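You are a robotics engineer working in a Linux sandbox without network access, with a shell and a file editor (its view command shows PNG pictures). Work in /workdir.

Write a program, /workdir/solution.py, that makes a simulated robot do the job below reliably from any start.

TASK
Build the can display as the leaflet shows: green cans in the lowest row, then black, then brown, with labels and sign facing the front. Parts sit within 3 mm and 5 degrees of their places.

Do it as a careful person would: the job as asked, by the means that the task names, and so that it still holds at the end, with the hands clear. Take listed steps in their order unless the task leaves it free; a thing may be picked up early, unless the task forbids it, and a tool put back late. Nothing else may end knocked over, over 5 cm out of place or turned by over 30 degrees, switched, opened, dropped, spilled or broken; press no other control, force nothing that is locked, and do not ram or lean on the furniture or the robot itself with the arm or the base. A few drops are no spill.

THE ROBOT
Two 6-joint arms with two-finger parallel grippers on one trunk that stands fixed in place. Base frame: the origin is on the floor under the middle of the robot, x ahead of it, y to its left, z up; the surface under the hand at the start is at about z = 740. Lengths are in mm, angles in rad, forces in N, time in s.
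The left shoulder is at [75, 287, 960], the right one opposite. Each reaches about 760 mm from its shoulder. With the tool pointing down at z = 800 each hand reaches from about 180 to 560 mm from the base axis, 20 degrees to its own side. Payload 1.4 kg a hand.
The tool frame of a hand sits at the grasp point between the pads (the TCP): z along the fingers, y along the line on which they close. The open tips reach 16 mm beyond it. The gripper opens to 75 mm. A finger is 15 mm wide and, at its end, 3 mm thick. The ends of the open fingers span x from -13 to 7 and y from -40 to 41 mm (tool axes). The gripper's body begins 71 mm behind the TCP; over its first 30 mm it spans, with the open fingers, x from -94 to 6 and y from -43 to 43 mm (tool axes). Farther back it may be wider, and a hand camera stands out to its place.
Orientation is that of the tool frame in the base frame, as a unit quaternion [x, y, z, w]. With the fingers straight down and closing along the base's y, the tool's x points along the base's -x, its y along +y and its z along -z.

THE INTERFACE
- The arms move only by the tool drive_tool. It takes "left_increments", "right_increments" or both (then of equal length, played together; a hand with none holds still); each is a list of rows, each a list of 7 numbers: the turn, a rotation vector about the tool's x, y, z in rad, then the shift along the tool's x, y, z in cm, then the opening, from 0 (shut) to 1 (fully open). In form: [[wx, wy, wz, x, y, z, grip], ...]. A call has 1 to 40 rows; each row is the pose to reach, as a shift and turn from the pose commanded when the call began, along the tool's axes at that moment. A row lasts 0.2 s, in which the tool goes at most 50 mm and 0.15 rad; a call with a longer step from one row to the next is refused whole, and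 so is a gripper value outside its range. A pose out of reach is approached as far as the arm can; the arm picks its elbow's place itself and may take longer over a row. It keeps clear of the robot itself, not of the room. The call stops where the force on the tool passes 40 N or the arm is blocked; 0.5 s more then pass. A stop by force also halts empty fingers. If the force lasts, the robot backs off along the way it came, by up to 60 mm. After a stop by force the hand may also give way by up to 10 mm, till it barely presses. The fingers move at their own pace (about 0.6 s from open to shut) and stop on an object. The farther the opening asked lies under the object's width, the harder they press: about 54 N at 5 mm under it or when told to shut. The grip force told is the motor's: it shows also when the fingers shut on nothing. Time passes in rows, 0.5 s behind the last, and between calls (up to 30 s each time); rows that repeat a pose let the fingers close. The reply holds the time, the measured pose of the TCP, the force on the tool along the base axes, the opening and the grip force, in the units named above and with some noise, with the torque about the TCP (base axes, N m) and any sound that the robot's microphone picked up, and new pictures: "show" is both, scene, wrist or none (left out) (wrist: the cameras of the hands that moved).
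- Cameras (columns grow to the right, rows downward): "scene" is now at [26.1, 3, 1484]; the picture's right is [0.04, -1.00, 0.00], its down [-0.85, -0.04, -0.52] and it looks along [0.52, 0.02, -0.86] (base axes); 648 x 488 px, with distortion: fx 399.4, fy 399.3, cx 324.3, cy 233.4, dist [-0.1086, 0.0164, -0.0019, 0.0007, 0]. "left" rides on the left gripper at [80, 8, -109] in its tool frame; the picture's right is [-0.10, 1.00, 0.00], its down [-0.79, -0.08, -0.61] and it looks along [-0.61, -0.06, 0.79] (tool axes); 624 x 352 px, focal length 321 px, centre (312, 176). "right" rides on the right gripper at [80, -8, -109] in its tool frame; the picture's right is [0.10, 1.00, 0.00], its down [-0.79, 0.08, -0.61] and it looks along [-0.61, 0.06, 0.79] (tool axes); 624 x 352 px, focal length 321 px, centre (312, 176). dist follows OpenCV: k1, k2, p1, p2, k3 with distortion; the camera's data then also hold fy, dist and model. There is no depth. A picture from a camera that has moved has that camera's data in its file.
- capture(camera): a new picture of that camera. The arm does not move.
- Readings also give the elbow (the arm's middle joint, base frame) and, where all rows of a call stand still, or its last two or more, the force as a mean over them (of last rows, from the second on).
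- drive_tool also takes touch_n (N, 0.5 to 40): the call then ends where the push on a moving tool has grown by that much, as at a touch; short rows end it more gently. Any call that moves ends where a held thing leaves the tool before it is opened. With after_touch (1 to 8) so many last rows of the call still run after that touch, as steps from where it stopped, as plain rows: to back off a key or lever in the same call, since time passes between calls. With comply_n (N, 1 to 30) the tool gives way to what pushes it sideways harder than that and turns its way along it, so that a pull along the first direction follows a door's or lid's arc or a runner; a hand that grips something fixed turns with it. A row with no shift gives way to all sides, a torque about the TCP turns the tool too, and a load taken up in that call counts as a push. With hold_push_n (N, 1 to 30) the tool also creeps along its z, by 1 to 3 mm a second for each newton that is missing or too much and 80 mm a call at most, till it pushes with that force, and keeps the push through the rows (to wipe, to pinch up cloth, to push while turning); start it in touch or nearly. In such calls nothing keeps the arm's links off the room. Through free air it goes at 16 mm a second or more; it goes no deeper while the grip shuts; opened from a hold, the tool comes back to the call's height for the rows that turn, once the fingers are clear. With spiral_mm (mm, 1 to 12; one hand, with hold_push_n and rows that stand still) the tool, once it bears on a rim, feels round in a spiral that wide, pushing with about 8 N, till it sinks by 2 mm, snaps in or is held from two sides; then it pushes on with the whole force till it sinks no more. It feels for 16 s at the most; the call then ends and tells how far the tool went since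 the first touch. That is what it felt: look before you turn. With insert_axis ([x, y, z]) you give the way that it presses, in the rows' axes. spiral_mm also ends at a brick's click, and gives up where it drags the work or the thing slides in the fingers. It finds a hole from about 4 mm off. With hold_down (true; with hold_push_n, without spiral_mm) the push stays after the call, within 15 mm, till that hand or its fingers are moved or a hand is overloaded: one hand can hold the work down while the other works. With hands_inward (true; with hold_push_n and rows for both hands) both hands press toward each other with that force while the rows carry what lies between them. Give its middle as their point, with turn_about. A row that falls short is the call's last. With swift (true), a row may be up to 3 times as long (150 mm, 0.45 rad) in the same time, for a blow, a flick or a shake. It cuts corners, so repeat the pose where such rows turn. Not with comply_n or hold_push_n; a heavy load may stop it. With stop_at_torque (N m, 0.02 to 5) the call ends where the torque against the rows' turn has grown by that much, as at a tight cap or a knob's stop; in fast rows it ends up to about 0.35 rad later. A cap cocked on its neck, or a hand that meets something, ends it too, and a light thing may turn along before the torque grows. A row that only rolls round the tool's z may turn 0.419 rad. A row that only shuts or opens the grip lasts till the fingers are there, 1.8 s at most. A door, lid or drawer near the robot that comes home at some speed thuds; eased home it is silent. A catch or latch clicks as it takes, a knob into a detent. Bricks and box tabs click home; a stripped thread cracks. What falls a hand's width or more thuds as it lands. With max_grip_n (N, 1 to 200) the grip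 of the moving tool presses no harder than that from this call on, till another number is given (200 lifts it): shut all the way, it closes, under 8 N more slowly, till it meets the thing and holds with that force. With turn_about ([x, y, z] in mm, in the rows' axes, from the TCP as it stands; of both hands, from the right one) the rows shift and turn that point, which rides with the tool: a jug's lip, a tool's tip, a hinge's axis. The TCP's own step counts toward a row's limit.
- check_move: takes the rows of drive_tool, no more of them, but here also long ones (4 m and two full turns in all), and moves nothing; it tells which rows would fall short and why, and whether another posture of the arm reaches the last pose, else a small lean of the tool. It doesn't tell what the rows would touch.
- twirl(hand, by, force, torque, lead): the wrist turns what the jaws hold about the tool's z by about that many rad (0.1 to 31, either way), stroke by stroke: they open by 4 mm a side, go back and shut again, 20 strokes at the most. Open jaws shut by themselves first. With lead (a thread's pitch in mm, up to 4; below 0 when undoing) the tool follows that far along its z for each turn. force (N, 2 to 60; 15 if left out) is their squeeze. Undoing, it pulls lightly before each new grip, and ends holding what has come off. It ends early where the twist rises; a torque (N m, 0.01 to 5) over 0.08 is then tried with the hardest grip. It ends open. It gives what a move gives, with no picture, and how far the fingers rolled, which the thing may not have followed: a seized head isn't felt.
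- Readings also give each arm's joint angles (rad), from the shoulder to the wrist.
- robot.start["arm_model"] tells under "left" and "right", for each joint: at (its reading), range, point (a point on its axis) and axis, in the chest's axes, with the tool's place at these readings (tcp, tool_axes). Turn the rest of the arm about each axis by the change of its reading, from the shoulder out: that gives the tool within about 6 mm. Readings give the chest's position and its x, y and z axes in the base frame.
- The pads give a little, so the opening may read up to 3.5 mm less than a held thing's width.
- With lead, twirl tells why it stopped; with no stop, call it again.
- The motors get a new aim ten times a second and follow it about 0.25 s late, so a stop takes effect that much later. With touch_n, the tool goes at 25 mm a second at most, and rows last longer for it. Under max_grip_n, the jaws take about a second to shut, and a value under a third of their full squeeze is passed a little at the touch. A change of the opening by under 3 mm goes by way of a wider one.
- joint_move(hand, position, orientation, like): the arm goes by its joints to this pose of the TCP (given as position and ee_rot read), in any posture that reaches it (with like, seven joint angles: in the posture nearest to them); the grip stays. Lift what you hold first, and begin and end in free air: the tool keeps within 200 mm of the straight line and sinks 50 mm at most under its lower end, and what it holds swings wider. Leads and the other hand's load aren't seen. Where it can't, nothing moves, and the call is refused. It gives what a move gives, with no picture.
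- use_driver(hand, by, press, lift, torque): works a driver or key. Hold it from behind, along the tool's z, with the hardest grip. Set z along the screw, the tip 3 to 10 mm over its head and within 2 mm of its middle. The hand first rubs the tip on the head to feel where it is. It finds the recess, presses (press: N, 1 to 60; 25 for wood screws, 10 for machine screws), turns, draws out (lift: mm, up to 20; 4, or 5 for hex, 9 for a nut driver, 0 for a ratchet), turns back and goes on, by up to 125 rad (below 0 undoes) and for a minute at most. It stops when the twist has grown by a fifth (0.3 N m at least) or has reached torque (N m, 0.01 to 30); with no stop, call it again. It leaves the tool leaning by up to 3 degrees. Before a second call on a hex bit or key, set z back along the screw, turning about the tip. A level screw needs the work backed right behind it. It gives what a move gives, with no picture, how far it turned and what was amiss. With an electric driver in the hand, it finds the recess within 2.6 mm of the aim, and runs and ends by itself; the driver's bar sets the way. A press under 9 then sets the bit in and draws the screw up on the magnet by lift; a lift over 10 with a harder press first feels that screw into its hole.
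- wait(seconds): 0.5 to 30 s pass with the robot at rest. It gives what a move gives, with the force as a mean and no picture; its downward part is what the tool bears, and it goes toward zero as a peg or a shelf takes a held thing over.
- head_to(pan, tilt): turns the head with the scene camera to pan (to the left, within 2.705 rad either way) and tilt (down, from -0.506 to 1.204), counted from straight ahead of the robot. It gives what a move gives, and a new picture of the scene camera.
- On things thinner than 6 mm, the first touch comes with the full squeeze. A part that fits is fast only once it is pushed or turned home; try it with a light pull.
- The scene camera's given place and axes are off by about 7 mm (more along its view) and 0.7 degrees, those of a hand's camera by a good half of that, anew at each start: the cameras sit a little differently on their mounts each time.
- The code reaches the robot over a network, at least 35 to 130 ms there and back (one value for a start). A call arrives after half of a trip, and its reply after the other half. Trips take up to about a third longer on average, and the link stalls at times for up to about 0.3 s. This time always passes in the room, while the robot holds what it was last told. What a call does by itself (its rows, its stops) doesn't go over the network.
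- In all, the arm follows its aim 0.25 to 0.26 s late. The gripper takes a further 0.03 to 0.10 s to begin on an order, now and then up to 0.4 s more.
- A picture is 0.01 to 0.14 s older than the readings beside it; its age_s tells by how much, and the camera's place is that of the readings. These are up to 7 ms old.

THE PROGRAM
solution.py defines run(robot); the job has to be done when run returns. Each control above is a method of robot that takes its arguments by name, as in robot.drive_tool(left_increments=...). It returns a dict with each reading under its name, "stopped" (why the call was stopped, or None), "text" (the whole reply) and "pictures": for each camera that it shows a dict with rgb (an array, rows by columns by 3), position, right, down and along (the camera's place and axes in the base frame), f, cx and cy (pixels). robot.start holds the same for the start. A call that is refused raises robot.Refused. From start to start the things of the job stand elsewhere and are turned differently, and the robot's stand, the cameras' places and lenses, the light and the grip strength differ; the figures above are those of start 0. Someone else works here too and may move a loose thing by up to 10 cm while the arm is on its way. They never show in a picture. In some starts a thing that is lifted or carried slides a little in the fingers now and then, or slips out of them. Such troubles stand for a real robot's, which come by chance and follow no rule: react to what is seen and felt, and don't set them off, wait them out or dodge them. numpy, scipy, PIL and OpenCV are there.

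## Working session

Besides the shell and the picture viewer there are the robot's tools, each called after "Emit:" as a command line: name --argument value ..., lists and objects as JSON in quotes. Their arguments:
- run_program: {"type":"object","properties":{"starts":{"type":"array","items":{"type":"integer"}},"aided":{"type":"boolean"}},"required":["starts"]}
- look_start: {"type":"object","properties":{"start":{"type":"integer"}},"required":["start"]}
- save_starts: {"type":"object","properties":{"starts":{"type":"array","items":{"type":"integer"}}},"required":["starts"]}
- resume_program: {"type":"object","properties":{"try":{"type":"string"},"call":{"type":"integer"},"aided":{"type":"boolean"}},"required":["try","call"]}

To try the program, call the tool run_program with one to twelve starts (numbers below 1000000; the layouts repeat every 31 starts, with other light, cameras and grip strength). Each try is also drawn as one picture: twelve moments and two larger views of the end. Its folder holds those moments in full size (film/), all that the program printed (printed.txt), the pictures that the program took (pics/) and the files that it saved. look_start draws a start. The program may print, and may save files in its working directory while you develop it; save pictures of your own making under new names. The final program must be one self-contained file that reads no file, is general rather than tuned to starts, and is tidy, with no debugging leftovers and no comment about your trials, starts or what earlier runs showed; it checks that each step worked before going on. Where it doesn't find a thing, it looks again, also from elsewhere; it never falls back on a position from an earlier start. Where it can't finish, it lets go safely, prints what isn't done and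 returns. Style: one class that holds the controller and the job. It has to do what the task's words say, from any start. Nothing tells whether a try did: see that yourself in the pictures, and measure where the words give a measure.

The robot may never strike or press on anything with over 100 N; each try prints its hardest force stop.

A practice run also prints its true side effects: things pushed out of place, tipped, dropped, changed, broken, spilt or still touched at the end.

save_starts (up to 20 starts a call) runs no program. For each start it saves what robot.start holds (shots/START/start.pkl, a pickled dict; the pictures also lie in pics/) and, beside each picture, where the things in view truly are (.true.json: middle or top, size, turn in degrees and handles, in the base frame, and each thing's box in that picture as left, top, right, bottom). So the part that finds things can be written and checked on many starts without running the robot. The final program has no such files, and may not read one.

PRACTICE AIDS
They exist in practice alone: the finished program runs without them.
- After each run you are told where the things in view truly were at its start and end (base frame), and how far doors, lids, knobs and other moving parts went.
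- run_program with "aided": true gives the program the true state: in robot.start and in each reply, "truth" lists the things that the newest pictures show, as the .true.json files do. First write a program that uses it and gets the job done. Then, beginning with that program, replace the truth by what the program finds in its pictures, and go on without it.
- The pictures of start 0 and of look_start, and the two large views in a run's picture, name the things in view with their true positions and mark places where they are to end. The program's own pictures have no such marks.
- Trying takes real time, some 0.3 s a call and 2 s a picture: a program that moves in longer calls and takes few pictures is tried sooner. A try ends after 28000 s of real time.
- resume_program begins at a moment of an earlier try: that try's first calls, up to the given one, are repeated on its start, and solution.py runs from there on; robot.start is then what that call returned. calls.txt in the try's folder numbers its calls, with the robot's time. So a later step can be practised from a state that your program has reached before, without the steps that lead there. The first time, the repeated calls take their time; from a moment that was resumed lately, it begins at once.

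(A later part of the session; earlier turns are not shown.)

```bash
cd /workdir; cat src/c_shapes.py src/d_words.py src/z_run.py; cat dev/fl.py
```

```text
# ------------------------------------------------------------------ the parts
# A part's origin is the middle of its underside. Its front is -y; a side's low step is at -x.

BASE_TOP, SLOT_X, SLOT_HALF, SLOT_DEPTH = 25.0, 115.0, 105.5, 14.0
STEPS = ((-75.0, 28.0), (-13.0, 58.0), (49.0, 88.0))
POST_X, POST_TOP, POST_NOTCH, SIGN_NOTCH = 93.0, 175.0, 15.0, 8.0
SHELF_TOP, WELL_DEPTH, PEG_HEIGHT = 12.0, 5.0, 16.3
WELLS = {'long row': (-75.0, 0.0, 75.0), 'short row': (-40.0, 40.0)}
CAN_RADIUS, CAN_TOP = 26.5, 56.0
ROW_COLOURS = ('green', 'black', 'brown')
STANDING = spin(X, np.pi / 2)
NONE = np.zeros(3)


def edge(a, b, faces, darker=NONE, step=4.0):
    """Samples of an edge: point, direction, the normals of its two faces, and the darker way."""
    a, b = np.array(a, float), np.array(b, float)
    count = max(1, round(norm(b - a) / step))
    samples = np.tile(np.array([a, unit(b - a), *faces, darker], float), (count, 1, 1))
    samples[:, 0] += np.outer((np.arange(count) + 0.5) / count, b - a)
    return samples


def ring(x, z, radius, count, darker=0.0):
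    """The rim of a round hole in a level face."""
    out = spin(Z, np.arange(count) * 2 * np.pi / count)[:, :3, X]
    return np.stack([(x, 0, z) + radius * out, np.cross(EZ, out), EZ + 0 * out, -out, -darker * out], axis=1)


def rectangle(x0, x1, y0, y1):
    return [(x0, y0), (x1, y0), (x1, y1), (x0, y1)]


def sides_of(outline):
    corners = np.c_[outline, np.zeros(len(outline))]
    ends = np.roll(corners, -1, axis=0)
    normals = unit(np.cross(ends - corners, EZ))
    return zip(corners, ends, normals, np.roll(normals, 1, axis=0))


def prism(outline, low, high, step=4.0):
    edges = []
    for a, b, normal, before in sides_of(outline):
        edges += [edge(a + high * EZ, b + high * EZ, (EZ, normal), step=step),
                  edge(a + low * EZ, b + low * EZ, (-EZ, normal), step=step),
                  edge(a + low * EZ, a + high * EZ, (before, normal), step=step)]
    return np.vstack(edges)


def dark_patch(outline, height):
    return np.vstack([edge(a + height * EZ, b + height * EZ, (EZ, NONE), -normal)
                      for a, b, normal, _ in sides_of(outline)])


def make_shape(kind, edges, boxes, kg, **more):
    """Boxes are (low corner, high corner). Marks are points of the front that are greener than plain."""
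    boxes = np.array(boxes, float)
    corners = np.array([corner for box in boxes for corner in product(*box.T)])
    shape = Record(kind=kind, edges=edges, boxes=boxes, kg=kg, pegs=(), slits=(), marks=None, round=False,
                   middle=corners.mean(axis=0), hull=np.vstack([corners, edges[::4, 0]]), symmetric=False, pale=False)
    vars(shape).update(more)
    return shape


def front_marks(half, y, heights):
    return np.array([(x, y, z) for x in np.linspace(-half, half, 21) for z in heights])


def base_shape():
    slots = [dark_patch(rectangle(x - 5, x + 5, -SLOT_HALF, SLOT_HALF), BASE_TOP) for x in (-SLOT_X, SLOT_X)]
    edges = np.vstack([prism(rectangle(-135, 135, -120, 120), 0, BASE_TOP, 5), *slots])
    return make_shape('base', edges, [((-135, -120, 0), (135, 120, BASE_TOP))], 1.0,
                      marks=front_marks(85, -120, (10, 12.5, 15)), plain=-0.14, print_size=8, symmetric=True,
                      slits=[(x, y, BASE_TOP) for x in (-SLOT_X, SLOT_X) for y in range(-90, 91, 20)])


def side_shape():
    outline = [(-105, 0), (105, 0), (105, 175), (96.25, 175), (96.25, 160), (89.75, 160), (89.75, 175),
               (81, 175), (81, 88), (19, 88), (19, 58), (-43, 58), (-43, 28), (-105, 28)]
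    boxes = [((x, -4.5, 0), (105, 4.5, z)) for x, z in ((-105, 28), (-43, 58), (19, 88), (81, 175))]
    shape = make_shape('side', prism(outline, -4.5, 4.5, 3.5) @ STANDING[:3, :3].T, boxes, 0.08,
                       pegs=[(x, z, PEG_HEIGHT, 3.8) for x, z in STEPS], middle=np.array([33.0, 0, 49]), pale=True)
    shape.hull = np.vstack([shape.hull, [(x, 0, z + PEG_HEIGHT) for x, z in STEPS]])
    return shape


def shelf_shape(kind):
    edges = [prism(rectangle(-128, 128, -30, 30), 0, SHELF_TOP, 5)]
    edges += [ring(x, SHELF_TOP, 27.3, 36) for x in WELLS[kind]]
    edges += [ring(x, SHELF_TOP, 4.1, 10, darker=1.0) for x in (-SLOT_X, SLOT_X)]
    return make_shape(kind, np.vstack(edges), [((-128, -30, 0), (128, 30, SHELF_TOP))], 0.09, symmetric=True)


def sign_shape():
    outline = [(-128, 0), (-120.5, 0), (-120.5, 8), (-109.5, 8), (-109.5, 0), (109.5, 0), (109.5, 8),
               (120.5, 8), (120.5, 0), (128, 0), (128, 60), (-128, 60)]
    edges = np.vstack([prism(outline, -2.5, 2.5, 3.5), dark_patch(rectangle(-104.5, 104.5, 9.5, 53.5), 2.5)])
    return make_shape('sign', edges @ STANDING[:3, :3].T, [((-128, -2.5, 0), (128, 2.5, 60))], 0.05,
                      marks=front_marks(95, -2.5, (15, 22, 48)), plain=0.05, print_size=40, symmetric=True, pale=True)


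def can_shape():
    rim = ring(0, CAN_TOP - 1, CAN_RADIUS, 40)
    box = ((-CAN_RADIUS, -CAN_RADIUS, 0), (CAN_RADIUS, CAN_RADIUS, CAN_TOP))
    hull = np.vstack([rim[::3, 0] * (1, 1, 0) + z * EZ for z in (0, CAN_TOP / 2, CAN_TOP)])
    return make_shape('can', rim, [box], 0.13, round=True, hull=hull)


def finger_edges(opening):
    """The outline of both fingers in the tool's frame, as the hand's own camera sees it."""
    edges = []
    for side in (1, -1):
        for a, b, darker in (((5, -0.15, TIP), (-5.6, -0.15, TIP), -EZ),
                             ((-5.6, -0.15, TIP), (-42.8, 1, -30), EY),
                             ((8.5, 1.3, TIP), (9, 6.2, -13.8), -EY),
                             ((9, 6.2, -13.8), (9.3, 21, -50), -EY)):
            a, b = (np.array([a, b]) + EY * opening / 2) * (1, side, 1)
            edges.append(edge(a, b, (EX, NONE), darker * (1, side, 1), 2.0))
    return np.vstack(edges)


def outline_from(shape, eye):
    """A shape's edges, with the outlines of its round pieces as they lie for this eye."""
    if shape.round:
        toward = unit(eye * (1, 1, 0))
        graze = np.arccos(min(1.0, CAN_RADIUS / max(norm(eye[:2]), 1)))
        out = -shape.edges[:, 3]
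        facing = out @ toward > np.cos(graze)
        arcs = []
        for keep, radius, z in ((~facing & (eye[Z] > CAN_TOP), 26.5, 55.3), (~facing & (eye[Z] < 0), 26.3, 0.5),
                                (facing, 26.2, 53.0), (facing, 26.2, 3.0), (facing, 26.3, 0.5)):
            arc = shape.edges[keep].copy()
            arc[:, 0] = out[keep] * radius + z * EZ
            arc[:, 2:4] = unit(eye - arc[:, 0])[:, None] * [[1], [0]]
            arcs.append(arc)
        if graze > 0.2:
            for way in apply(spin(Z, np.array([graze, -graze])), [toward])[:, 0]:
                arcs.append(edge(26.2 * way + 4 * EZ, 26.2 * way + 51 * EZ, (toward, NONE), step=3.5))
        return np.vstack(arcs)
    edges = [shape.edges]
    for x, z, height, radius in shape.pegs:
        toward = unit((eye - (x, 0, 0)) * (1, 1, 0))
        for way in (np.cross(EZ, toward), np.cross(toward, EZ)):
            foot = (x, 0, z) + radius * way
            edges.append(edge(foot + 2 * EZ, foot + (height - radius) * EZ, (toward, NONE), step=3.0))
    return np.vstack(edges)


def facing_edges(shape, eye):
    edges = outline_from(shape, eye)
    rays = unit(eye - edges[:, 0])
    facing = np.einsum('nkj,nj->nk', edges[:, 2:4], rays).max(axis=1) > 0.08
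    return edges[facing & (np.abs((edges[:, 1] * rays).sum(axis=1)) < 0.95)]


def tumbles(shape, random):
    """Turns that a part may take in a fall: a can or a panel topples, a shelf comes to lie askew."""
    if shape.round:
        return np.array([shift(), *spin(Z, np.arange(0, 180, 7) * RAD) @ STANDING])
    yaw, pitch, roll = random.normal(0, (0.45, 0.13, 0.08), (900 if shape.pale else 300, 3)).T
    roll += shape.pale * np.clip(random.uniform(-2.6, 2.6, len(roll)), -np.pi / 2, np.pi / 2)
    return spin(Z, yaw) @ spin(Y, pitch) @ spin(X, roll)


SHAPES = {shape.kind: shape for shape in (
    base_shape(), side_shape(), shelf_shape('long row'), shelf_shape('short row'), sign_shape(), can_shape())}


# ------------------------------------------------------------------ solids: what is in the way

def solids_of(boxes, t, is_round=False):
    """Each solid is (pose of its middle, half sizes, whether it is a cylinder)."""
    return [(t @ shift(*(low + high) / 2), (high - low) / 2, is_round) for low, high in np.array(boxes, float)]


def distances(points, solids):
    """The signed distance from each point to the nearest of the solids, up to 200 mm."""
    cloud = points.reshape(-1, 3)
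    nearest = np.full(len(cloud), 200.0)
    for t, half, is_round in solids:
        local = np.abs((cloud - t[:3, 3]) @ t[:3, :3])
        beyond = local - half
        if is_round:
            beyond[:, X], beyond[:, Y] = np.hypot(local[:, X], local[:, Y]) - half[X], -1e3
        worst = np.maximum(np.maximum(beyond[:, X], beyond[:, Y]), beyond[:, Z])
        near = np.flatnonzero(worst < nearest)
        exact = norm(np.maximum(beyond[near], 0)) + np.minimum(worst[near], 0)
        nearest[near] = np.minimum(nearest[near], exact)
    return nearest.reshape(points.shape[:-1])


def behind_solids(eye, points, solids, grow):
    """Whether the solids, grown by so much, hide each point from the eye."""
    hidden = np.zeros(len(points), bool)
    for t, half, is_round in solids:
        start, way = (points - t[:3, 3]) @ t[:3, :3], (eye - points) @ t[:3, :3] + 1e-9
        a, b = (-half - grow - start) / way, (half + grow - start) / way
        enter, leave = np.minimum(a, b), np.maximum(a, b)
        if is_round:
            speed = (way[:, :2] ** 2).sum(axis=1)
            middle = -(start * way)[:, :2].sum(axis=1) / speed
            chord = middle ** 2 - ((start[:, :2] ** 2).sum(axis=1) - (half[X] + grow) ** 2) / speed
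            chord = np.sqrt(np.maximum(chord, 0))
            enter[:, X], leave[:, X] = middle - chord, middle + chord
        hidden |= np.maximum(enter.max(axis=1), 0) < np.minimum(leave.min(axis=1), 1)
    return hidden


def behind_balls(eye, points, centres, radii):
    rays, to_ball = points - eye, centres - eye
    length = norm(rays)[:, None]
    along = rays @ to_ball.T / length
    return (((to_ball ** 2).sum(axis=1) - along ** 2 < radii ** 2) & (along > 0) & (along < length)).any(axis=1)


# ------------------------------------------------------------------ print: labels, strip and sign

LABEL_HEIGHTS = np.arange(8.0, 49.0, 2.0)
LABEL_NORMALS = -spin(Z, np.arange(360) * RAD)[:, :3, Y]
# Patches of the label: from and to degrees right of its front, from and to height, how fully covered.
LABEL_INK = ((-82, -73, 3, 52, 0.5), (70, 79, 3, 52, 0.5), (-29, 52, 34, 45, 0.3), (-28, -23, 34, 47, 0.9),
             (-13, -8, 34, 45, 0.9), (-1, 4, 34, 45, 0.9), (11, 16, 34, 45, 0.9), (24, 29, 34, 45, 0.9),
             (35, 39, 34, 39, 0.8), (46, 51, 34, 45, 0.9), (-31, 57, 22, 26, 0.35), (-31, 10, 9, 12, 0.25),
             (29, 60, 9, 12, 0.25), (-59, -57, 22, 42, 0.25), (-43, -41, 22, 42, 0.25), (-54, -46, 9, 20, 0.15))
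LABEL_WHITE = ((-152, -101, 10, 46, 0.8), (92, 137, 12, 43, 1.0), (99, 130, 21, 38, 0.3))
# The channel that shows the print best, and how bright paper and ink are in it.
LABEL_TONES = {'green': (0, 0.55, 0.15), 'black': (2, 0.25, 0.9), 'brown': (2, 0.35, 0.8)}


def label_picture(colour):
    _, paper, ink = LABEL_TONES[colour]
    picture = np.full((len(LABEL_HEIGHTS), 360), paper)
    for patches, tone in ((LABEL_INK, ink), (LABEL_WHITE, 1.0)):
        for left, right, low, high, cover in patches:
            rows = (LABEL_HEIGHTS >= low) & (LABEL_HEIGHTS <= high)
            picture[np.ix_(rows, np.arange(left, right + 1))] = paper + cover * (tone - paper)
    return gaussian_filter(picture, (0.5, 1.5), mode=('nearest', 'wrap'))


def detail_of(picture, weights):
    """An unrolled can without its shading."""
    picture = np.log(picture)
    mean, total = (gaussian_filter(a, (3, 14), mode=('nearest', 'wrap')) for a in (picture * weights, weights))
    return picture - mean / (total + 1e-6)


def label_match(colours, weights, colour):
    """How well an unrolled can fits the label, for each degree that the can may be turned by."""
    def correlate(a, b):
        return np.fft.irfft((np.fft.rfft(a) * np.conj(np.fft.rfft(b))).sum(axis=0))

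    seen = detail_of(colours[..., LABEL_TONES[colour][0]], weights)
    model = detail_of(label_picture(colour), np.ones_like(weights))
    return correlate(seen * weights, model) / np.sqrt(
        ((seen ** 2 * weights).sum() + 1) * (correlate(weights, model ** 2) + 0.01 * weights.sum()))


def label_tones(colours, weights, turn):
    """How green and how brown a can is: by its paper, and by the print's contrast in red and blue."""
    picture = np.roll(label_picture('black'), turn, axis=1)
    paper = (gaussian_filter(picture, (0.7, 3), mode=('nearest', 'wrap')) < 0.3) & (weights > 0)
    red, green, blue = np.log(np.median(colours[paper if paper.any() else weights > 0], axis=0))
    model = detail_of(picture, weights) * weights
    in_red, in_blue = (abs((detail_of(colours[..., channel], weights) * model).sum()) for channel in (0, 2))
    return np.array([green - red, 1.5 * red - blue - 1.5 * min(in_red / (in_blue + 1e-6), 1.0)])


def lead_of(scores):
    """The best of 360 scores, in degrees, and by how much it beats those of other turns."""
    best = int(scores.argmax())
    return best, scores[best] - np.roll(scores, -best)[14:-14].max()


# ------------------------------------------------------------------ the room

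LEAFLET_HALF, LEAFLET_HEIGHT = 216.0, 380.0
TRUNK = [((-300, -425, 0), (172, 425, 853)), ((-300, -90, 0), (90, 90, 1600)),
         ((30, 242, 850), (120, 332, 1005)), ((30, -332, 850), (120, -242, 1005))]
FLOOR_PLAN = np.stack(np.meshgrid(np.arange(150, 850, 2.5), np.arange(-650, 700, 2.5), TABLE, indexing='ij'), axis=-1)[:, :, 0]


def cells_of(points):
    """The rows and columns of FLOOR_PLAN that points lie over."""
    cells = np.round((points[..., :2] - FLOOR_PLAN[0, 0, :2]) / 2.5).astype(int)
    return tuple(np.moveaxis(np.clip(cells, 0, np.array(FLOOR_PLAN.shape[:2]) - 1), -1, 0))


def find_room(view, camera):
    """The x of the table's front edge, the y of its left edge and the leaflet's foot, if it shows."""
    step, low = 2.5, np.array([100.0, -400.0])
    image, mask = from_above(view, camera, TABLE, low, (1000, 750), step)
    xs, ys = (low[i] + step * np.arange(size) for i, size in enumerate(image.shape[1::-1]))
    warmth = np.log(image[..., 0] + 10) - np.log(image[..., 2] + 10)
    middle_x, middle_y = (xs > 320) & (xs < 620), (ys > 0) & (ys < 400)
    wood = (warmth > 0.6 * np.median(warmth[middle_y][:, middle_x])) & (mask > 0)
    front = xs[(xs < 400) & (wood[middle_y].mean(axis=0) < 0.45)].max(initial=150.0) + 8
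    left = ys[(ys > 300) & (wood[:, (xs > 280) & (xs < 820)].mean(axis=1) < 0.2)].min(initial=750.0)
    grid = np.stack([*np.meshgrid(*[step * np.arange(-104, 105)] * 2), np.zeros((209, 209))], axis=-1)
    best, leaflet = 0.55, None
    for yaw in np.arange(-24, 25, 2) * RAD:
        behind, beside = np.moveaxis(apply(spin(Z, -yaw), grid)[..., :2], -1, 0)
        sheet = (behind > 0) & (behind < 25) & (np.abs(beside) < LEAFLET_HALF)
        round_it = (behind > -15) & (behind < 25) & (np.abs(beside) < LEAFLET_HALF + 20) & ~sheet
        merit = cv2.filter2D(wood.astype(np.float32), -1, round_it / round_it.sum() - sheet / sheet.sum())
        merit *= (xs > 500) & (xs < 830)
        row, column = np.unravel_index(merit.argmax(), merit.shape)
        if merit[row, column] > best:
            best, leaflet = merit[row, column], flat(xs[column], ys[row], yaw)
    return front, left, leaflet


def run(robot):
    DisplayBuilder(robot).build()
import sys,re; sys.path.insert(0,'/workdir/dev')
from h import *
ims=[]; kinds=sys.argv[1]
for s in map(int,sys.argv[2:]):
    run='034_start%d'%s; L=open('runs/%s/log.txt'%run).read(); found={}
    n0=[n for n in range(3,12) if os.path.exists('runs/%s/look_%d.pkl'%(run,n)) and load_look(run,n)[1].name=='scene'][-1]
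    b,c,T=load_look(run,n0); back=b.picture(c).image
    for name,n,tr,m in re.findall(r'HEAD (\w+) (\d+)\n.*TRUTH (.*)\n(?:.*look.*\n)*.*WRIST \w+ (\d+)',L):
        tr=eval(tr); b,c,T=load_look(run,int(n)); k=int(re.sub(r'\D','',name)); p=b.parts[k]; b.backdrop=back
        def prep(b):
            b.backdrop=back
            for j,t in found.items(): b.put(b.parts[j],None,t,spread(3,2)); b.parts[j].lost=False
        prep(b); ov=b.look(c); base=[t for t in T if t['name']=='display base']; off=(b.where(b.base)[:3,3]-base[0]['centre'])*(1,1,0)
        if not re.match(kinds,name): continue
        w=p.shape.boxes.reshape(-1,3); mid=(w.min(0)+w.max(0))/2
        def err(t): return '%.0f/%.0f'%(norm(apply(t,mid)-off-tr['centre']),tilt_of(t)/RAD)
        t0=time.time(); hints=[]
        for t in b.fallen_poses([ov],p,b.where(p),250 if p.shape.round else 130):
            if all(norm(apply(t,mid)-apply(o,mid))>50 for o in hints): hints.append(t)
        hint=min(hints[:4],key=lambda t:norm(apply(t,mid)-off-tr['centre']))
        b2,c2,T=load_look(run,int(m)); prep(b2); cl=b2.look(c2); p=b2.parts[k]; ov.solids=cl.solids
        ok=b2.find_fallen(ov,cl,p,hint); f=b2.fit_part(cl,p)
        print(s,name,'tilt',tr['tilt'],'%.0fs'%(time.time()-t0),'hints',*map(err,hints[:4]),'=>',ok and err(b2.where(p)),f and '%.2f'%f.share,flush=True)
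        if ok: found[k]=b2.where(p)
```

```bash
cd /workdir; cat src/a_geo.py src/d_vision.py; cat dev/s.sh dev/wk.sh
```

```text
"""Builds the can display: base turned to the front, sides, shelves, sign, then the cans.

Every picture is matched against edge models of the parts. One Kalman filter holds the
parts' poses together with the errors of the arms and cameras. Units are mm, rad and N.
"""
from contextlib import suppress
from itertools import product
from types import SimpleNamespace as Record

import cv2
import numpy as np
from scipy.ndimage import gaussian_filter
from scipy.sparse.csgraph import dijkstra
from scipy.spatial.transform import Rotation

RAD = np.pi / 180
X, Y, Z = range(3)
EX, EY, EZ = np.eye(3)
TABLE = 740.0


# ------------------------------------------------------------------ poses (4 x 4 matrices)

def norm(v):
    return np.linalg.norm(v, axis=-1)


def unit(v):
    v = np.asarray(v, float)
    return v / np.maximum(norm(v), 1e-9)[..., None]


def wrap(angle, period=2 * np.pi):
    return (angle + period / 2) % period - period / 2


def pose(position, rotation):
    t = np.eye(4)
    t[:3, 3], t[:3, :3] = position, rotation
    return t


def shift(x=0.0, y=0.0, z=0.0):
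    return pose((x, y, z), np.eye(3))


def spin(axis, angle):
    """The turn about X, Y or Z; an array of angles gives an array of poses."""
    t = np.tile(np.eye(4), np.shape(angle) + (1, 1))
    a, b = (axis + 1) % 3, (axis + 2) % 3
    t[..., a, a] = t[..., b, b] = np.cos(angle)
    t[..., b, a], t[..., a, b] = np.sin(angle), -np.sin(angle)
    return t


def flat(x, y, yaw, z=TABLE):
    return shift(x, y, z) @ spin(Z, yaw)


def about(point, motion):
    return shift(*point) @ motion @ shift(*-np.asarray(point, float))


def inverse(t):
    return np.linalg.inv(t)


def apply(t, points):
    return np.asarray(points, float) @ np.swapaxes(t[..., :3, :3], -1, -2) + (
        t[..., None, :3, 3] if t.ndim > 2 else t[:3, 3])


def nudge(vector):
    """The pose with this shift (first three numbers) and rotation vector (last three)."""
    return pose(vector[:3], cv2.Rodrigues(np.array(vector[3:], float))[0])


def offset(a, b):
    """The vector v for which a @ nudge(v) is b."""
    step = inverse(a) @ b
    return np.concatenate([step[:3, 3], Rotation.from_matrix(step[:3, :3]).as_rotvec()])


def adjoint(t):
    """Turns a small nudge of the frame t into the same motion, as a nudge of t's parent."""
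    result = np.zeros((6, 6))
    result[:3, :3] = result[3:, 3:] = t[:3, :3]
    result[:3, 3:] = np.cross(t[:3, 3], t[:3, :3].T).T
    return result


def between(a, b, step, turn):
    """Poses on the straight way from a (left out) to b, at most this far apart."""
    v = offset(a, b)
    count = int(max(norm(v[:3]) / step, norm(v[3:]) / turn)) + 1
    return [a @ nudge(v * (i + 1) / count) for i in range(count)]


def yaw_of(t):
    return np.arctan2(t[1, 0] - t[0, 1], t[0, 0] + t[1, 1])


def tilt_of(t):
    return np.arccos(np.clip(t[2, 2], -1, 1))


def spread(mm, degrees):
    """Six standard deviations of a nudge, from one or three numbers for shift and turn each."""
    return np.concatenate([np.ones(3) * mm, np.ones(3) * degrees * RAD])


# ------------------------------------------------------------------ pictures

ORIENTATIONS = 8
EDGE_NOISE = 0.4


def make_view(picture):
    """A picture without distortion, its lens, and the camera's pose as the robot tells it."""
    image = picture['rgb'].astype(np.float32)
    focal = np.array([picture['f'], picture.get('fy', picture['f'])], float)
    centre = np.array([picture['cx'], picture['cy']]) - 0.5
    mask = np.ones(image.shape[:2], np.uint8)
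    if picture.get('dist') is not None:
        lens = np.array([[focal[0], 0, centre[0]], [0, focal[1], centre[1]], [0, 0, 1]])
        wider, centre = lens + [[0, 0, 30], [0, 0, 30], [0, 0, 0]], centre + 30
        maps = cv2.initUndistortRectifyMap(lens, np.array(picture['dist'], float), None, wider,
                                           (image.shape[1] + 60, image.shape[0] + 60), cv2.CV_32FC1)
        image = np.maximum(cv2.remap(image, *maps, cv2.INTER_CUBIC, borderMode=cv2.BORDER_REPLICATE), 0)
        mask = cv2.remap(mask, *maps, cv2.INTER_NEAREST)
    axes = Rotation.from_matrix(np.transpose([picture[key] for key in ('right', 'down', 'along')]))
    mask = cv2.erode(mask, np.ones((7, 7)), borderValue=0)
    return Record(image=image, mask=mask, focal=focal, centre=centre, maps={},
                  told=pose(picture['position'], axes.as_matrix()))


def project(view, points):
    """Pixels of points that are given in the camera's frame."""
    return points[..., :2] / np.maximum(points[..., 2:], 1) * view.focal + view.centre


def in_picture(view, points):
    pixels = np.round(project(view, points))
    height, width = view.mask.shape
    columns, rows = (np.clip(pixels[..., i], 0, size - 1).astype(int) for i, size in enumerate((width, height)))
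    return (view.mask[rows, columns] > 0) & (points[..., Z] > 25)


def colours_at(view, pixels):
    grid = pixels.reshape(len(pixels), -1, 2).astype(np.float32)
    colours = cv2.remap(view.image, grid, None, cv2.INTER_CUBIC, borderMode=cv2.BORDER_REPLICATE)
    return colours.reshape(pixels.shape[:-1] + (3,))


def mask_own_hand(view, mount, opening):
    """Blanks the fingers and the palm in the picture of the hand's own camera."""
    palm = [(x, y, -69) for x in (-100, 9) for y in (-58, 58)]
    tip = [(9, 0, TIP), (9, 1.5, TIP), (-6, 0, TIP), (9, 6.5, -14), (-30, 0, -14), (9, 0, -14)]
    root = [(9, 0, -14), (9, 6.5, -14), (-30, 0, -14), (9.5, 29, -69), (-75, 0, -69), (9.5, 0, -69)]
    pieces = [(np.array(piece) + EY * opening / 2) * (1, side, 1) for piece in (tip, root) for side in (1, -1)]
    for piece in pieces + [palm]:
        hull = cv2.convexHull(np.round(project(view, apply(inverse(mount), piece))).astype(np.int32))
        cv2.fillConvexPoly(view.mask, hull, 0)
        cv2.polylines(view.mask, [hull], True, 0, 9)


def edge_maps(image, mask, blur):
    """For each orientation, how much more edge there is near a pixel than round about."""
    smooth = cv2.GaussianBlur(np.log(image + 20), (0, 0), 0.8)
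    dx, dy = cv2.Sobel(smooth, -1, 1, 0) / 8, cv2.Sobel(smooth, -1, 0, 1) / 8
    xx, xy, yy = (np.einsum('ijk,ijk->ij', a, b) for a, b in ((dx, dx), (dx, dy), (dy, dy)))
    maps = []
    for angle in np.arange(ORIENTATIONS) * np.pi / ORIENTATIONS:
        c, s = np.float32(np.cos(angle)), np.float32(np.sin(angle))
        across = np.maximum(c * c * xx + 2 * c * s * xy + s * s * yy, 0)
        strength = np.clip((np.sqrt(across) - np.sqrt(np.maximum(xx + yy - across, 0))) / 0.06, 0, 1) * mask
        maps.append(cv2.GaussianBlur(strength, (0, 0), blur) - cv2.blur(strength, (int(4 * blur) * 2 + 1,) * 2))
    return np.array(maps)


def rim_maps(image, mask, blur):
    """For each direction, how much a pale face ends that way near a pixel."""
    pale = cv2.GaussianBlur(np.log(image[..., 2] + 20), (0, 0), 0.6)
    dx, dy = cv2.Sobel(pale, -1, 1, 0) / 8, cv2.Sobel(pale, -1, 0, 1) / 8
    maps = []
    for angle in np.arange(2 * ORIENTATIONS) * np.pi / ORIENTATIONS:
        c, s = np.float32(np.cos(angle)), np.float32(np.sin(angle))
        maps.append(cv2.GaussianBlur(np.tanh(-(c * dx + s * dy) / 0.2) * mask, (0, 0), blur / 2))
    return np.array(maps)


def orientation_of(normals, count=ORIENTATIONS):
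    return np.round(np.arctan2(normals[..., 1], normals[..., 0]) / np.pi * ORIENTATIONS).astype(int) % count


def edge_pixels(view, edges, t):
    """Where edge samples fall in the picture: pixels, normals, and the pixels' rates per nudge of t."""
    points = apply(t, edges[:, 0])
    lens = np.zeros((len(edges), 2, 3))
    lens[:, 0, 0] = lens[:, 1, 1] = 1
    lens[:, :, 2] = -points[:, :2] / points[:, 2:]
    lens = lens * view.focal[:, None] / points[:, 2, None, None] @ t[:3, :3]
    along = unit(np.einsum('nij,nj->ni', lens, edges[:, 1]))
    rates = np.concatenate([lens, np.cross(edges[:, None, 0], lens)], axis=2)
    return project(view, points), along[:, ::-1] * (-1, 1), rates


def merits_of(view, maps, shape, t, moves):
    """How much edge lies under the outline of a shape at t, for each shift of it in the camera's frame."""
    edges = facing_edges(shape, inverse(t)[:3, 3])
    edges = edges[::len(edges) // 60 + 1]
    pixels = project(view, apply(t, edges[:, 0]) + moves[:, None]) + 0.5
    pixels = np.clip(pixels, 0, np.array(maps.shape[:0:-1]) - 1).astype(int)
    return maps[orientation_of(edge_pixels(view, edges, t)[1]), pixels[..., 1], pixels[..., 0]].mean(axis=1)


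def find_edges(view, pixels, normals, darker, reach):
    """How far along each normal the likeliest edge lies, and whether there is one."""
    steps = np.arange(-reach - 1, reach + 1.1, 0.5)
    lines = pixels[:, None] + steps[:, None] * normals[:, None]
    along = normals[:, None, ::-1] * (1.5, -1.5)
    before, middle, after = (colours_at(view, lines + k * along) for k in (-1, 0, 1))
    profile = (before + middle + after) / 3
    change = profile[:, 2:] - profile[:, :-2]
    slope = norm(change) / np.sqrt(3)
    centre = slope[:, 1:-1]
    peaks = (centre >= slope[:, :-2]) & (centre > slope[:, 2:]) & (centre > 2.5 + 0.012 * profile[:, 2:-2].mean(axis=2))
    peaks &= change[:, 1:-1].sum(axis=2) * darker[:, None] <= 0
    peaks &= centre > 0.5 * norm(after - before)[:, 2:-2]
    merit = peaks * np.minimum(centre, 25) * np.exp(-0.5 * (steps[2:-2] / (0.6 * reach)) ** 2)
    rows, best = np.arange(len(pixels)), merit.argmax(axis=1)
    a, b, c = (slope[rows, best + k] for k in range(3))
    return steps[best + 2] + 0.25 * (a - c) / np.minimum(a - 2 * b + c, -1e-6), merit[rows, best] > 0


def refine(view, edges, expected, covariance, guess):
    """Draws a pose onto the picture's edges. Gives it with its information and share of hits."""
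    prior, t = inverse(covariance), guess
    for reach in (4.0, 3.0, 2.0, 2.0):
        pixels, normals, rates = edge_pixels(view, edges, t)
        rates = np.einsum('ni,nij->nj', normals, rates)
        darker = (rates[:, :3] * edges[:, 4]).sum(axis=1)
        gaps, found = find_edges(view, pixels, normals, darker, reach)
        step, drift = np.zeros(6), offset(expected, t)
        for _ in range(3):
            rest = gaps - rates @ step
            weights = found / (1 + (rest / (0.3 * reach)) ** 2) ** 2 / EDGE_NOISE ** 2 / max(2, len(edges) / 30)
            information, pull = rates.T @ (rates * weights[:, None]), rates.T @ (weights * gaps)
            step = np.linalg.solve(information + prior, pull - prior @ drift)
        seen = t @ nudge(np.linalg.solve(information + 0.05 * prior, pull - 0.05 * prior @ drift))
        t = t @ nudge(step)
    drift = offset(expected, t)
    share = np.mean(found * np.exp(-0.5 * ((gaps - rates @ step) / 0.7) ** 2))
    return Record(pose=t, seen=seen, information=information, share=share, surprise=drift @ prior @ drift)


def rough_guesses(view, edges, expected, covariance, random):
    """The few poses, out of all that the covariance allows, under which the edges fit best."""
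    edges = edges[::len(edges) // 150 + 1]
    pixels, normals, rates = edge_pixels(view, edges, expected)
    root = np.linalg.cholesky(covariance)
    across = np.einsum('ni,nij->nj', normals, rates) @ root
    _, sizes, modes = np.linalg.svd(across / np.sqrt(len(edges)), full_matrices=False)
    if sizes[0] < 0.9:
        return [expected]
    blur = 1.2 if sizes[0] < 6 else 2.4
    if blur not in view.maps:
        view.maps[blur] = edge_maps(view.image, view.mask, blur)
    maps, kinds = view.maps[blur], orientation_of(normals)
    moves = (rates @ root @ modes.T).reshape(-1, 6).T.astype(np.float32)

    def merits(trials):
        at = (trials.astype(np.float32) @ moves).reshape(len(trials), -1, 2) + (pixels + 0.5).astype(np.float32)
        at = np.clip(at.astype(np.int32), 0, np.array(maps.shape[:0:-1], np.int32) - 1)
        return maps[kinds, at[..., 1], at[..., 0]].mean(axis=1) - 0.002 * (trials ** 2).sum(axis=1)

    count = int(np.clip(12 * np.prod(1 + 1.5 * sizes / blur), 300, 30000))
    trials = random.normal(0, 1.4, (count, 6)) * (sizes > 0.3)
    trials[0] = 0
    trials = trials[np.argsort(-merits(trials))[:24]]
    for scale in (2.0, 1.2, 0.7, 0.4):
        steps = random.normal(size=(len(trials), 30, 6)) * np.minimum(0.6, scale * blur / (sizes + 1e-6)) * (sizes > 0.3)
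        steps[:, 0] = 0
        near = trials[:, None] + steps
        trials = near[np.arange(len(near)), merits(near.reshape(-1, 6)).reshape(len(near), -1).argmax(axis=1)]
    chosen = []
    for trial in trials[np.argsort(-merits(trials))]:
        if len(chosen) < 4 and all(norm((trial - other) * sizes) > 2 for other in chosen):
            chosen.append(trial)
    return [expected @ nudge(root @ modes.T @ trial) for trial in chosen]


def match(view, edges, expected, covariance, random):
    """The best fit of the edges near the expected pose; 'lead' is its margin over another fit."""
    fits = [refine(view, edges, expected, covariance, guess)
            for guess in rough_guesses(view, edges, expected, covariance, random)]
    for fit in fits:
        fit.merit = fit.share - 0.006 * fit.surprise
    best = max(fits, key=lambda fit: fit.merit)
    pixels, normals, _ = edge_pixels(view, edges, best.pose)
    best.lead = 1.0
    for fit in fits:
        apart = ((project(view, apply(fit.pose, edges[:, 0])) - pixels) * normals).sum(axis=1)
        if np.sqrt(np.mean(apart ** 2)) > 2:
            best.lead = min(best.lead, best.merit - fit.merit)
    return best


def from_above(view, camera, height, low, high, step):
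    """The picture laid out on a level plane: columns go along x, rows along y. Also its mask."""
    to_camera = inverse(camera)
    lens = np.array([[view.focal[0], 0, view.centre[0]], [0, view.focal[1], view.centre[1]], [0, 0, 1]])
    warp = lens @ np.c_[to_camera[:3, :2] * step, apply(to_camera, (*low, height))]
    size = tuple(int(n) for n in (np.asarray(high) - low) / step)
    image, mask = (cv2.warpPerspective(layer, warp, size, flags=cv2.WARP_INVERSE_MAP | cv2.INTER_LINEAR)
                   for layer in (view.image, view.mask))
    depth = warp[2, 0] * np.arange(size[0]) + warp[2, 1] * np.arange(size[1])[:, None] + warp[2, 2]
    return image, cv2.erode(mask * (depth > 25), np.ones((3, 3)))


def candidates(view, camera, shape, floor, low, high, count):
    """The likeliest upright poses of a shape whose middle lies in a rectangle, by its top edges."""
    step, rim = 2.5, 72
    edges = shape.edges[(shape.edges[:, 2:4, Z].max(axis=1) > 0.9) & (np.abs(shape.edges[:, 1, Z]) < 0.1)]
    edges = np.vstack([edges[::len(edges) // 160 + 1]] + [
        edge((x + way * radius, -2, z + height / 2), (x + way * radius, 2, z + height / 2), (EZ, -way * EX), step=0.5)
        for x, z, height, radius in shape.pegs for way in (1, -1)])
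    kinds = orientation_of(edges[:, 1])
    weights = np.bincount(kinds)[kinds] ** -0.6
    low = np.array(low, float)
    make_maps = rim_maps if shape.pale else edge_maps
    maps = {z: make_maps(*from_above(view, camera, floor + z, low - rim * step, np.add(high, rim * step), step), 1.2)
            for z in set(np.round(edges[:, 0, Z]))}
    rows, columns = (size - 2 * rim for size in next(iter(maps.values())).shape[1:])
    shade = np.log(from_above(view, camera, floor + BASE_TOP, low - rim * step, np.add(high, rim * step), step)[0][..., 0] + 20)
    shade = np.minimum(cv2.morphologyEx(shade, cv2.MORPH_BLACKHAT, np.ones((7, 7))), 0.7) / 70
    yaws = [0.0] if shape.round else np.arange(0, 180 if shape.symmetric else 360, 2.5) * RAD
    merit, best_yaw = np.full((rows, columns), -1e3, np.float32), np.zeros((rows, columns))
    for yaw in yaws:
        turned = edges @ spin(Z, yaw)[:3, :3].T
        total = np.zeros_like(merit)
        cells = np.round(turned[:, 0, :2] / step).astype(int) + rim
        kinds = orientation_of(turned[:, 2] + turned[:, 3], 2 * ORIENTATIONS)
        for (x, y), z, kind, weight in zip(cells, np.round(edges[:, 0, Z]), kinds, weights / weights.sum()):
            total += np.float32(weight) * maps[z][kind % len(maps[z]), y:y + rows, x:x + columns]
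        for x, y, _ in np.round(apply(spin(Z, yaw), np.reshape(shape.slits, (-1, 3))) / step).astype(int) + rim:
            total += shade[y:y + rows, x:x + columns]
        best_yaw[total > merit] = yaw
        merit = np.maximum(merit, total)
    ys, xs = np.nonzero(merit == cv2.dilate(merit, np.ones((7, 7))))
    order = np.argsort(-merit[ys, xs])[:count]
    return [(flat(*(low + step * np.array([x, y])), best_yaw[y, x], floor), merit[y, x])
            for y, x in zip(ys[order], xs[order])]
s () 
{ 
    sed 's/  */ /g; s/\.0,/,/g; s/\.0\]/]/g' runs/$1/log.txt | awk -v a=$2 -v b=$3 '{n=substr($1,2)+0} n>=a&&n<=b' | cut -c1-${4:-190}
}
#!/bin/bash
# wk.sh RUN : one line per insertion
cd /workdir; for d in runs/$1*; do echo -n "== $d"; grep -h " insert\| work \|PRINT\|TEXT\| again\| let go\| shunt\| drag " $d/log.txt | sed 's/  */ /g' | awk '/ insert /{printf "\n%s %s %s %s:",$1,$4,$5,$6; next} / again/{printf " |"; next} / shunt/{printf "\n%s shunt %s",$1,$4; next} / drag /{printf "\n%s drag",$1; next} /PRINT|TEXT/{printf " !%s", substr($0,index($0,$4),60); next} / let go/{next} {match($0,/z\[[0-9]+/); z=substr($0,RSTART+2,RLENGTH-2); n=gsub(/\(/,"("); printf " %s%d/%s",substr($4,1,1),n,z}'; echo; done | cut -c1-${2:-240}
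```

```bash
cd /workdir; cp -r src src_bak4; cat dev/sub.py; cat dev/h.py; cat src/b_arm.py | sed -n 60,114p
```

```text
def sub(f,a,b,n=1):
    f='/workdir/src/'+f if '/' not in f else f
    s=open(f).read(); assert s.count(a)>=1,(f,a); assert n==0 or s.count(a)==n,(f,a,s.count(a)); open(f,'w').write(s.replace(a,b))
def cut(f,a,b,new):
    f='/workdir/src/'+f if '/' not in f else f
    s=open(f).read(); i=s.index(a); j=s.index(b,i+1) if b else len(s); open(f,'w').write(s[:i]+new+s[j:])
import glob,pickle,sys,time,cv2,numpy as np
exec(''.join(open(f).read() for f in sorted(glob.glob('/workdir/src/*.py'))))
np.set_printoptions(precision=2,suppress=True,linewidth=200)
NAMES={'display base':'base','stepped side':'side','three-well shelf':'long row','two-well shelf':'short row','header sign':'sign'}
def truth_parts(T):
    return [(NAMES.get(t['name'],'can'),flat(*t['centre'][:2],t['yaw']*RAD,t['foot_top_z'][0]),t['name']) for t in T if t['name'] in NAMES or 'slim' in t['name']]
def compare(b,T):
    o=[]
    for p in b.parts:
        w=b.where(p); c=[t for k,t,n in truth_parts(T) if k==p.shape.kind]
        t=min(c,key=lambda t:norm(t[:3,3]-w[:3,3])); o.append('%s%d(%.0f,%.0f,%.0f)'%(p.shape.kind[:2],p.number,*(w-t)[:2,3],0 if p.shape.round else wrap(yaw_of(w)-yaw_of(t),np.pi)/RAD))
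    return ' '.join(o)
def draw(b,v,s=1.5,parts=None):
    im=cv2.resize(np.clip(v.image*np.where(v.mask,1,.6)[...,None],0,255).astype(np.uint8)[:,:,::-1],None,fx=s,fy=s,interpolation=cv2.INTER_CUBIC); C=b.where(v); vars(v).pop('solids',None)
    for p in b.parts if parts is None else parts:
        if p.lost: continue
        t=b.where(p); e=b.visible_edges(v,C,p.shape,t,p); col=(0,255,0) if p.number in getattr(v,'seen',[]) else (0,0,255) if p.number in getattr(v,'missed',[]) else (255,0,255)
        for u in project(v,apply(inverse(C)@t,e[:,0])): cv2.circle(im,tuple(np.round(((u+.5)*s-.5)*16).astype(int)),11,col,-1,cv2.LINE_AA,4)
    return im[::-1,::-1].copy() if v.parent is not None else im
def montage(ims,cols,out='/workdir/dev/a.png'):
    H=max(i.shape[0] for i in ims);W=max(i.shape[1] for i in ims); ims=[cv2.copyMakeBorder(i,0,H-i.shape[0],0,W-i.shape[1],0) for i in ims]
    while len(ims)%cols: ims.append(ims[0]*0)
    cv2.imwrite(out,np.vstack([np.hstack(ims[i:i+cols]) for i in range(0,len(ims),cols)]))
import zlib,os
class FakeCam:
    def capture(s,camera): return s.r
def load_look(run,n):
    z,cam,p,T=pickle.load(open('/workdir/runs/%s/look_%d.pkl'%(run,n),'rb')); b=DisplayBuilder.__new__(DisplayBuilder); vars(b).update(pickle.loads(zlib.decompress(z)))
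    vars(b).setdefault('setbacks',0); vars(b).setdefault('shyness',0.)
    for q in b.parts: q.shape=SHAPES[q.shape.kind]
    p['rgb']=cv2.imdecode(p['rgb'],1); b.robot=FakeCam(); b.robot.r={'pictures':{cam:p}}
    return b,{'scene':b.head,'left':b.left,'right':b.right}[cam],T
    for i, axis in enumerate(JOINT_AXES):
        t = t @ arm.links[i] @ spin(axis, angles[..., i])
        frames.append(t)
    return np.stack(frames + [t @ arm.links[6]], axis=-3)


def solve_arm(arm, tool):
    """The joints that give these tool poses, and how far (rad) the elbow is from stretched."""
    wrist = tool @ inverse(arm.links[6])
    x, y, z = np.moveaxis(wrist[..., :3, 3], -1, 0)
    heading = np.arctan2(y, x)
    r = spin(Z, -heading) @ wrist
    pitch = np.arctan2(r[..., 0, 2], r[..., 2, 2])
    upper, fore, drop = arm.links[2][X, 3], arm.links[3][X, 3], arm.links[4][Z, 3]
    out = np.hypot(x, y) - arm.links[1][X, 3] - drop * np.sin(pitch)
    up = z - arm.links[1][Z, 3] - drop * np.cos(pitch)
    elbow = np.arccos(np.clip((out ** 2 + up ** 2 - upper ** 2 - fore ** 2) / (2 * upper * fore), -1, 1))
    shoulder = -np.arctan2(up, out) - np.arctan2(fore * np.sin(elbow), upper + fore * np.cos(elbow))
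    angles = np.stack([heading, shoulder, elbow, pitch - shoulder - elbow,
                       -np.arcsin(np.clip(r[..., 1, 2], -1, 1)), np.arctan2(r[..., 1, 0], r[..., 1, 1])], axis=-1)
    middle = arm.limits.mean(axis=1)
    return middle + wrap((angles - arm.zero) * arm.sign - middle), elbow


def joint_axes(arm, frames):
    """The directions of the six joint axes and a point on each."""
    axes = np.stack([frames[..., i, :3, axis] for i, axis in enumerate(JOINT_AXES)], axis=-2)
    return axes * arm.sign[:, None], frames[..., :6, :3, 3]


def torques(arm, frames, link, point, force):
    """The joint torques (N mm) of a force that acts on this point of a link."""
    axes, pivots = joint_axes(arm, frames)
    where = apply(frames[..., link, :, :], [point])
    return (axes * np.cross(where - pivots, force)).sum(axis=-1) * (np.arange(6) <= link)


def error_terms(arm, joints, lag):
    """What a joint's true angle may differ by from its reading: a constant, flex, sag and play."""
    frames = link_frames(arm, joints)
    weight = sum(torques(arm, frames, link, point, -9.81 * kg * EZ) for link, point, kg in LINK_MASSES)
    lag = lag * np.ones_like(joints)
    return np.stack([np.ones_like(lag), lag, weight / 1000, np.tanh(lag / 0.01)], axis=-2)


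def arm_balls(frames, opening):
    """Centres and radii of balls that fill the arm: the fingers first, the upper arm last."""
    hand = np.vstack([FINGER_BALLS, FINGER_BALLS * (1, -1, 1, 1), PALM_BALLS])
    groups = ((6, hand), (3, np.array([(20, 0, -70, 40), (0, 0, 0, 42)])),
              (2, np.array([(x, 0, 0, 42) for x in range(0, 250, 50)])),
              (1, np.array([(x, 0, 0, 45) for x in (150, 200)])))
    centres = np.concatenate([apply(frames[..., link, :, :], balls[:, :3]) for link, balls in groups], axis=-2)
    half = np.asarray(opening)[..., None, None] / 2 * frames[..., 6, None, :3, Y]
    centres[..., :FINGERS, :] += half * np.repeat([1, -1], FINGERS // 2)[:, None]
    return centres, np.concatenate([balls[:, 3] for _, balls in groups])
```

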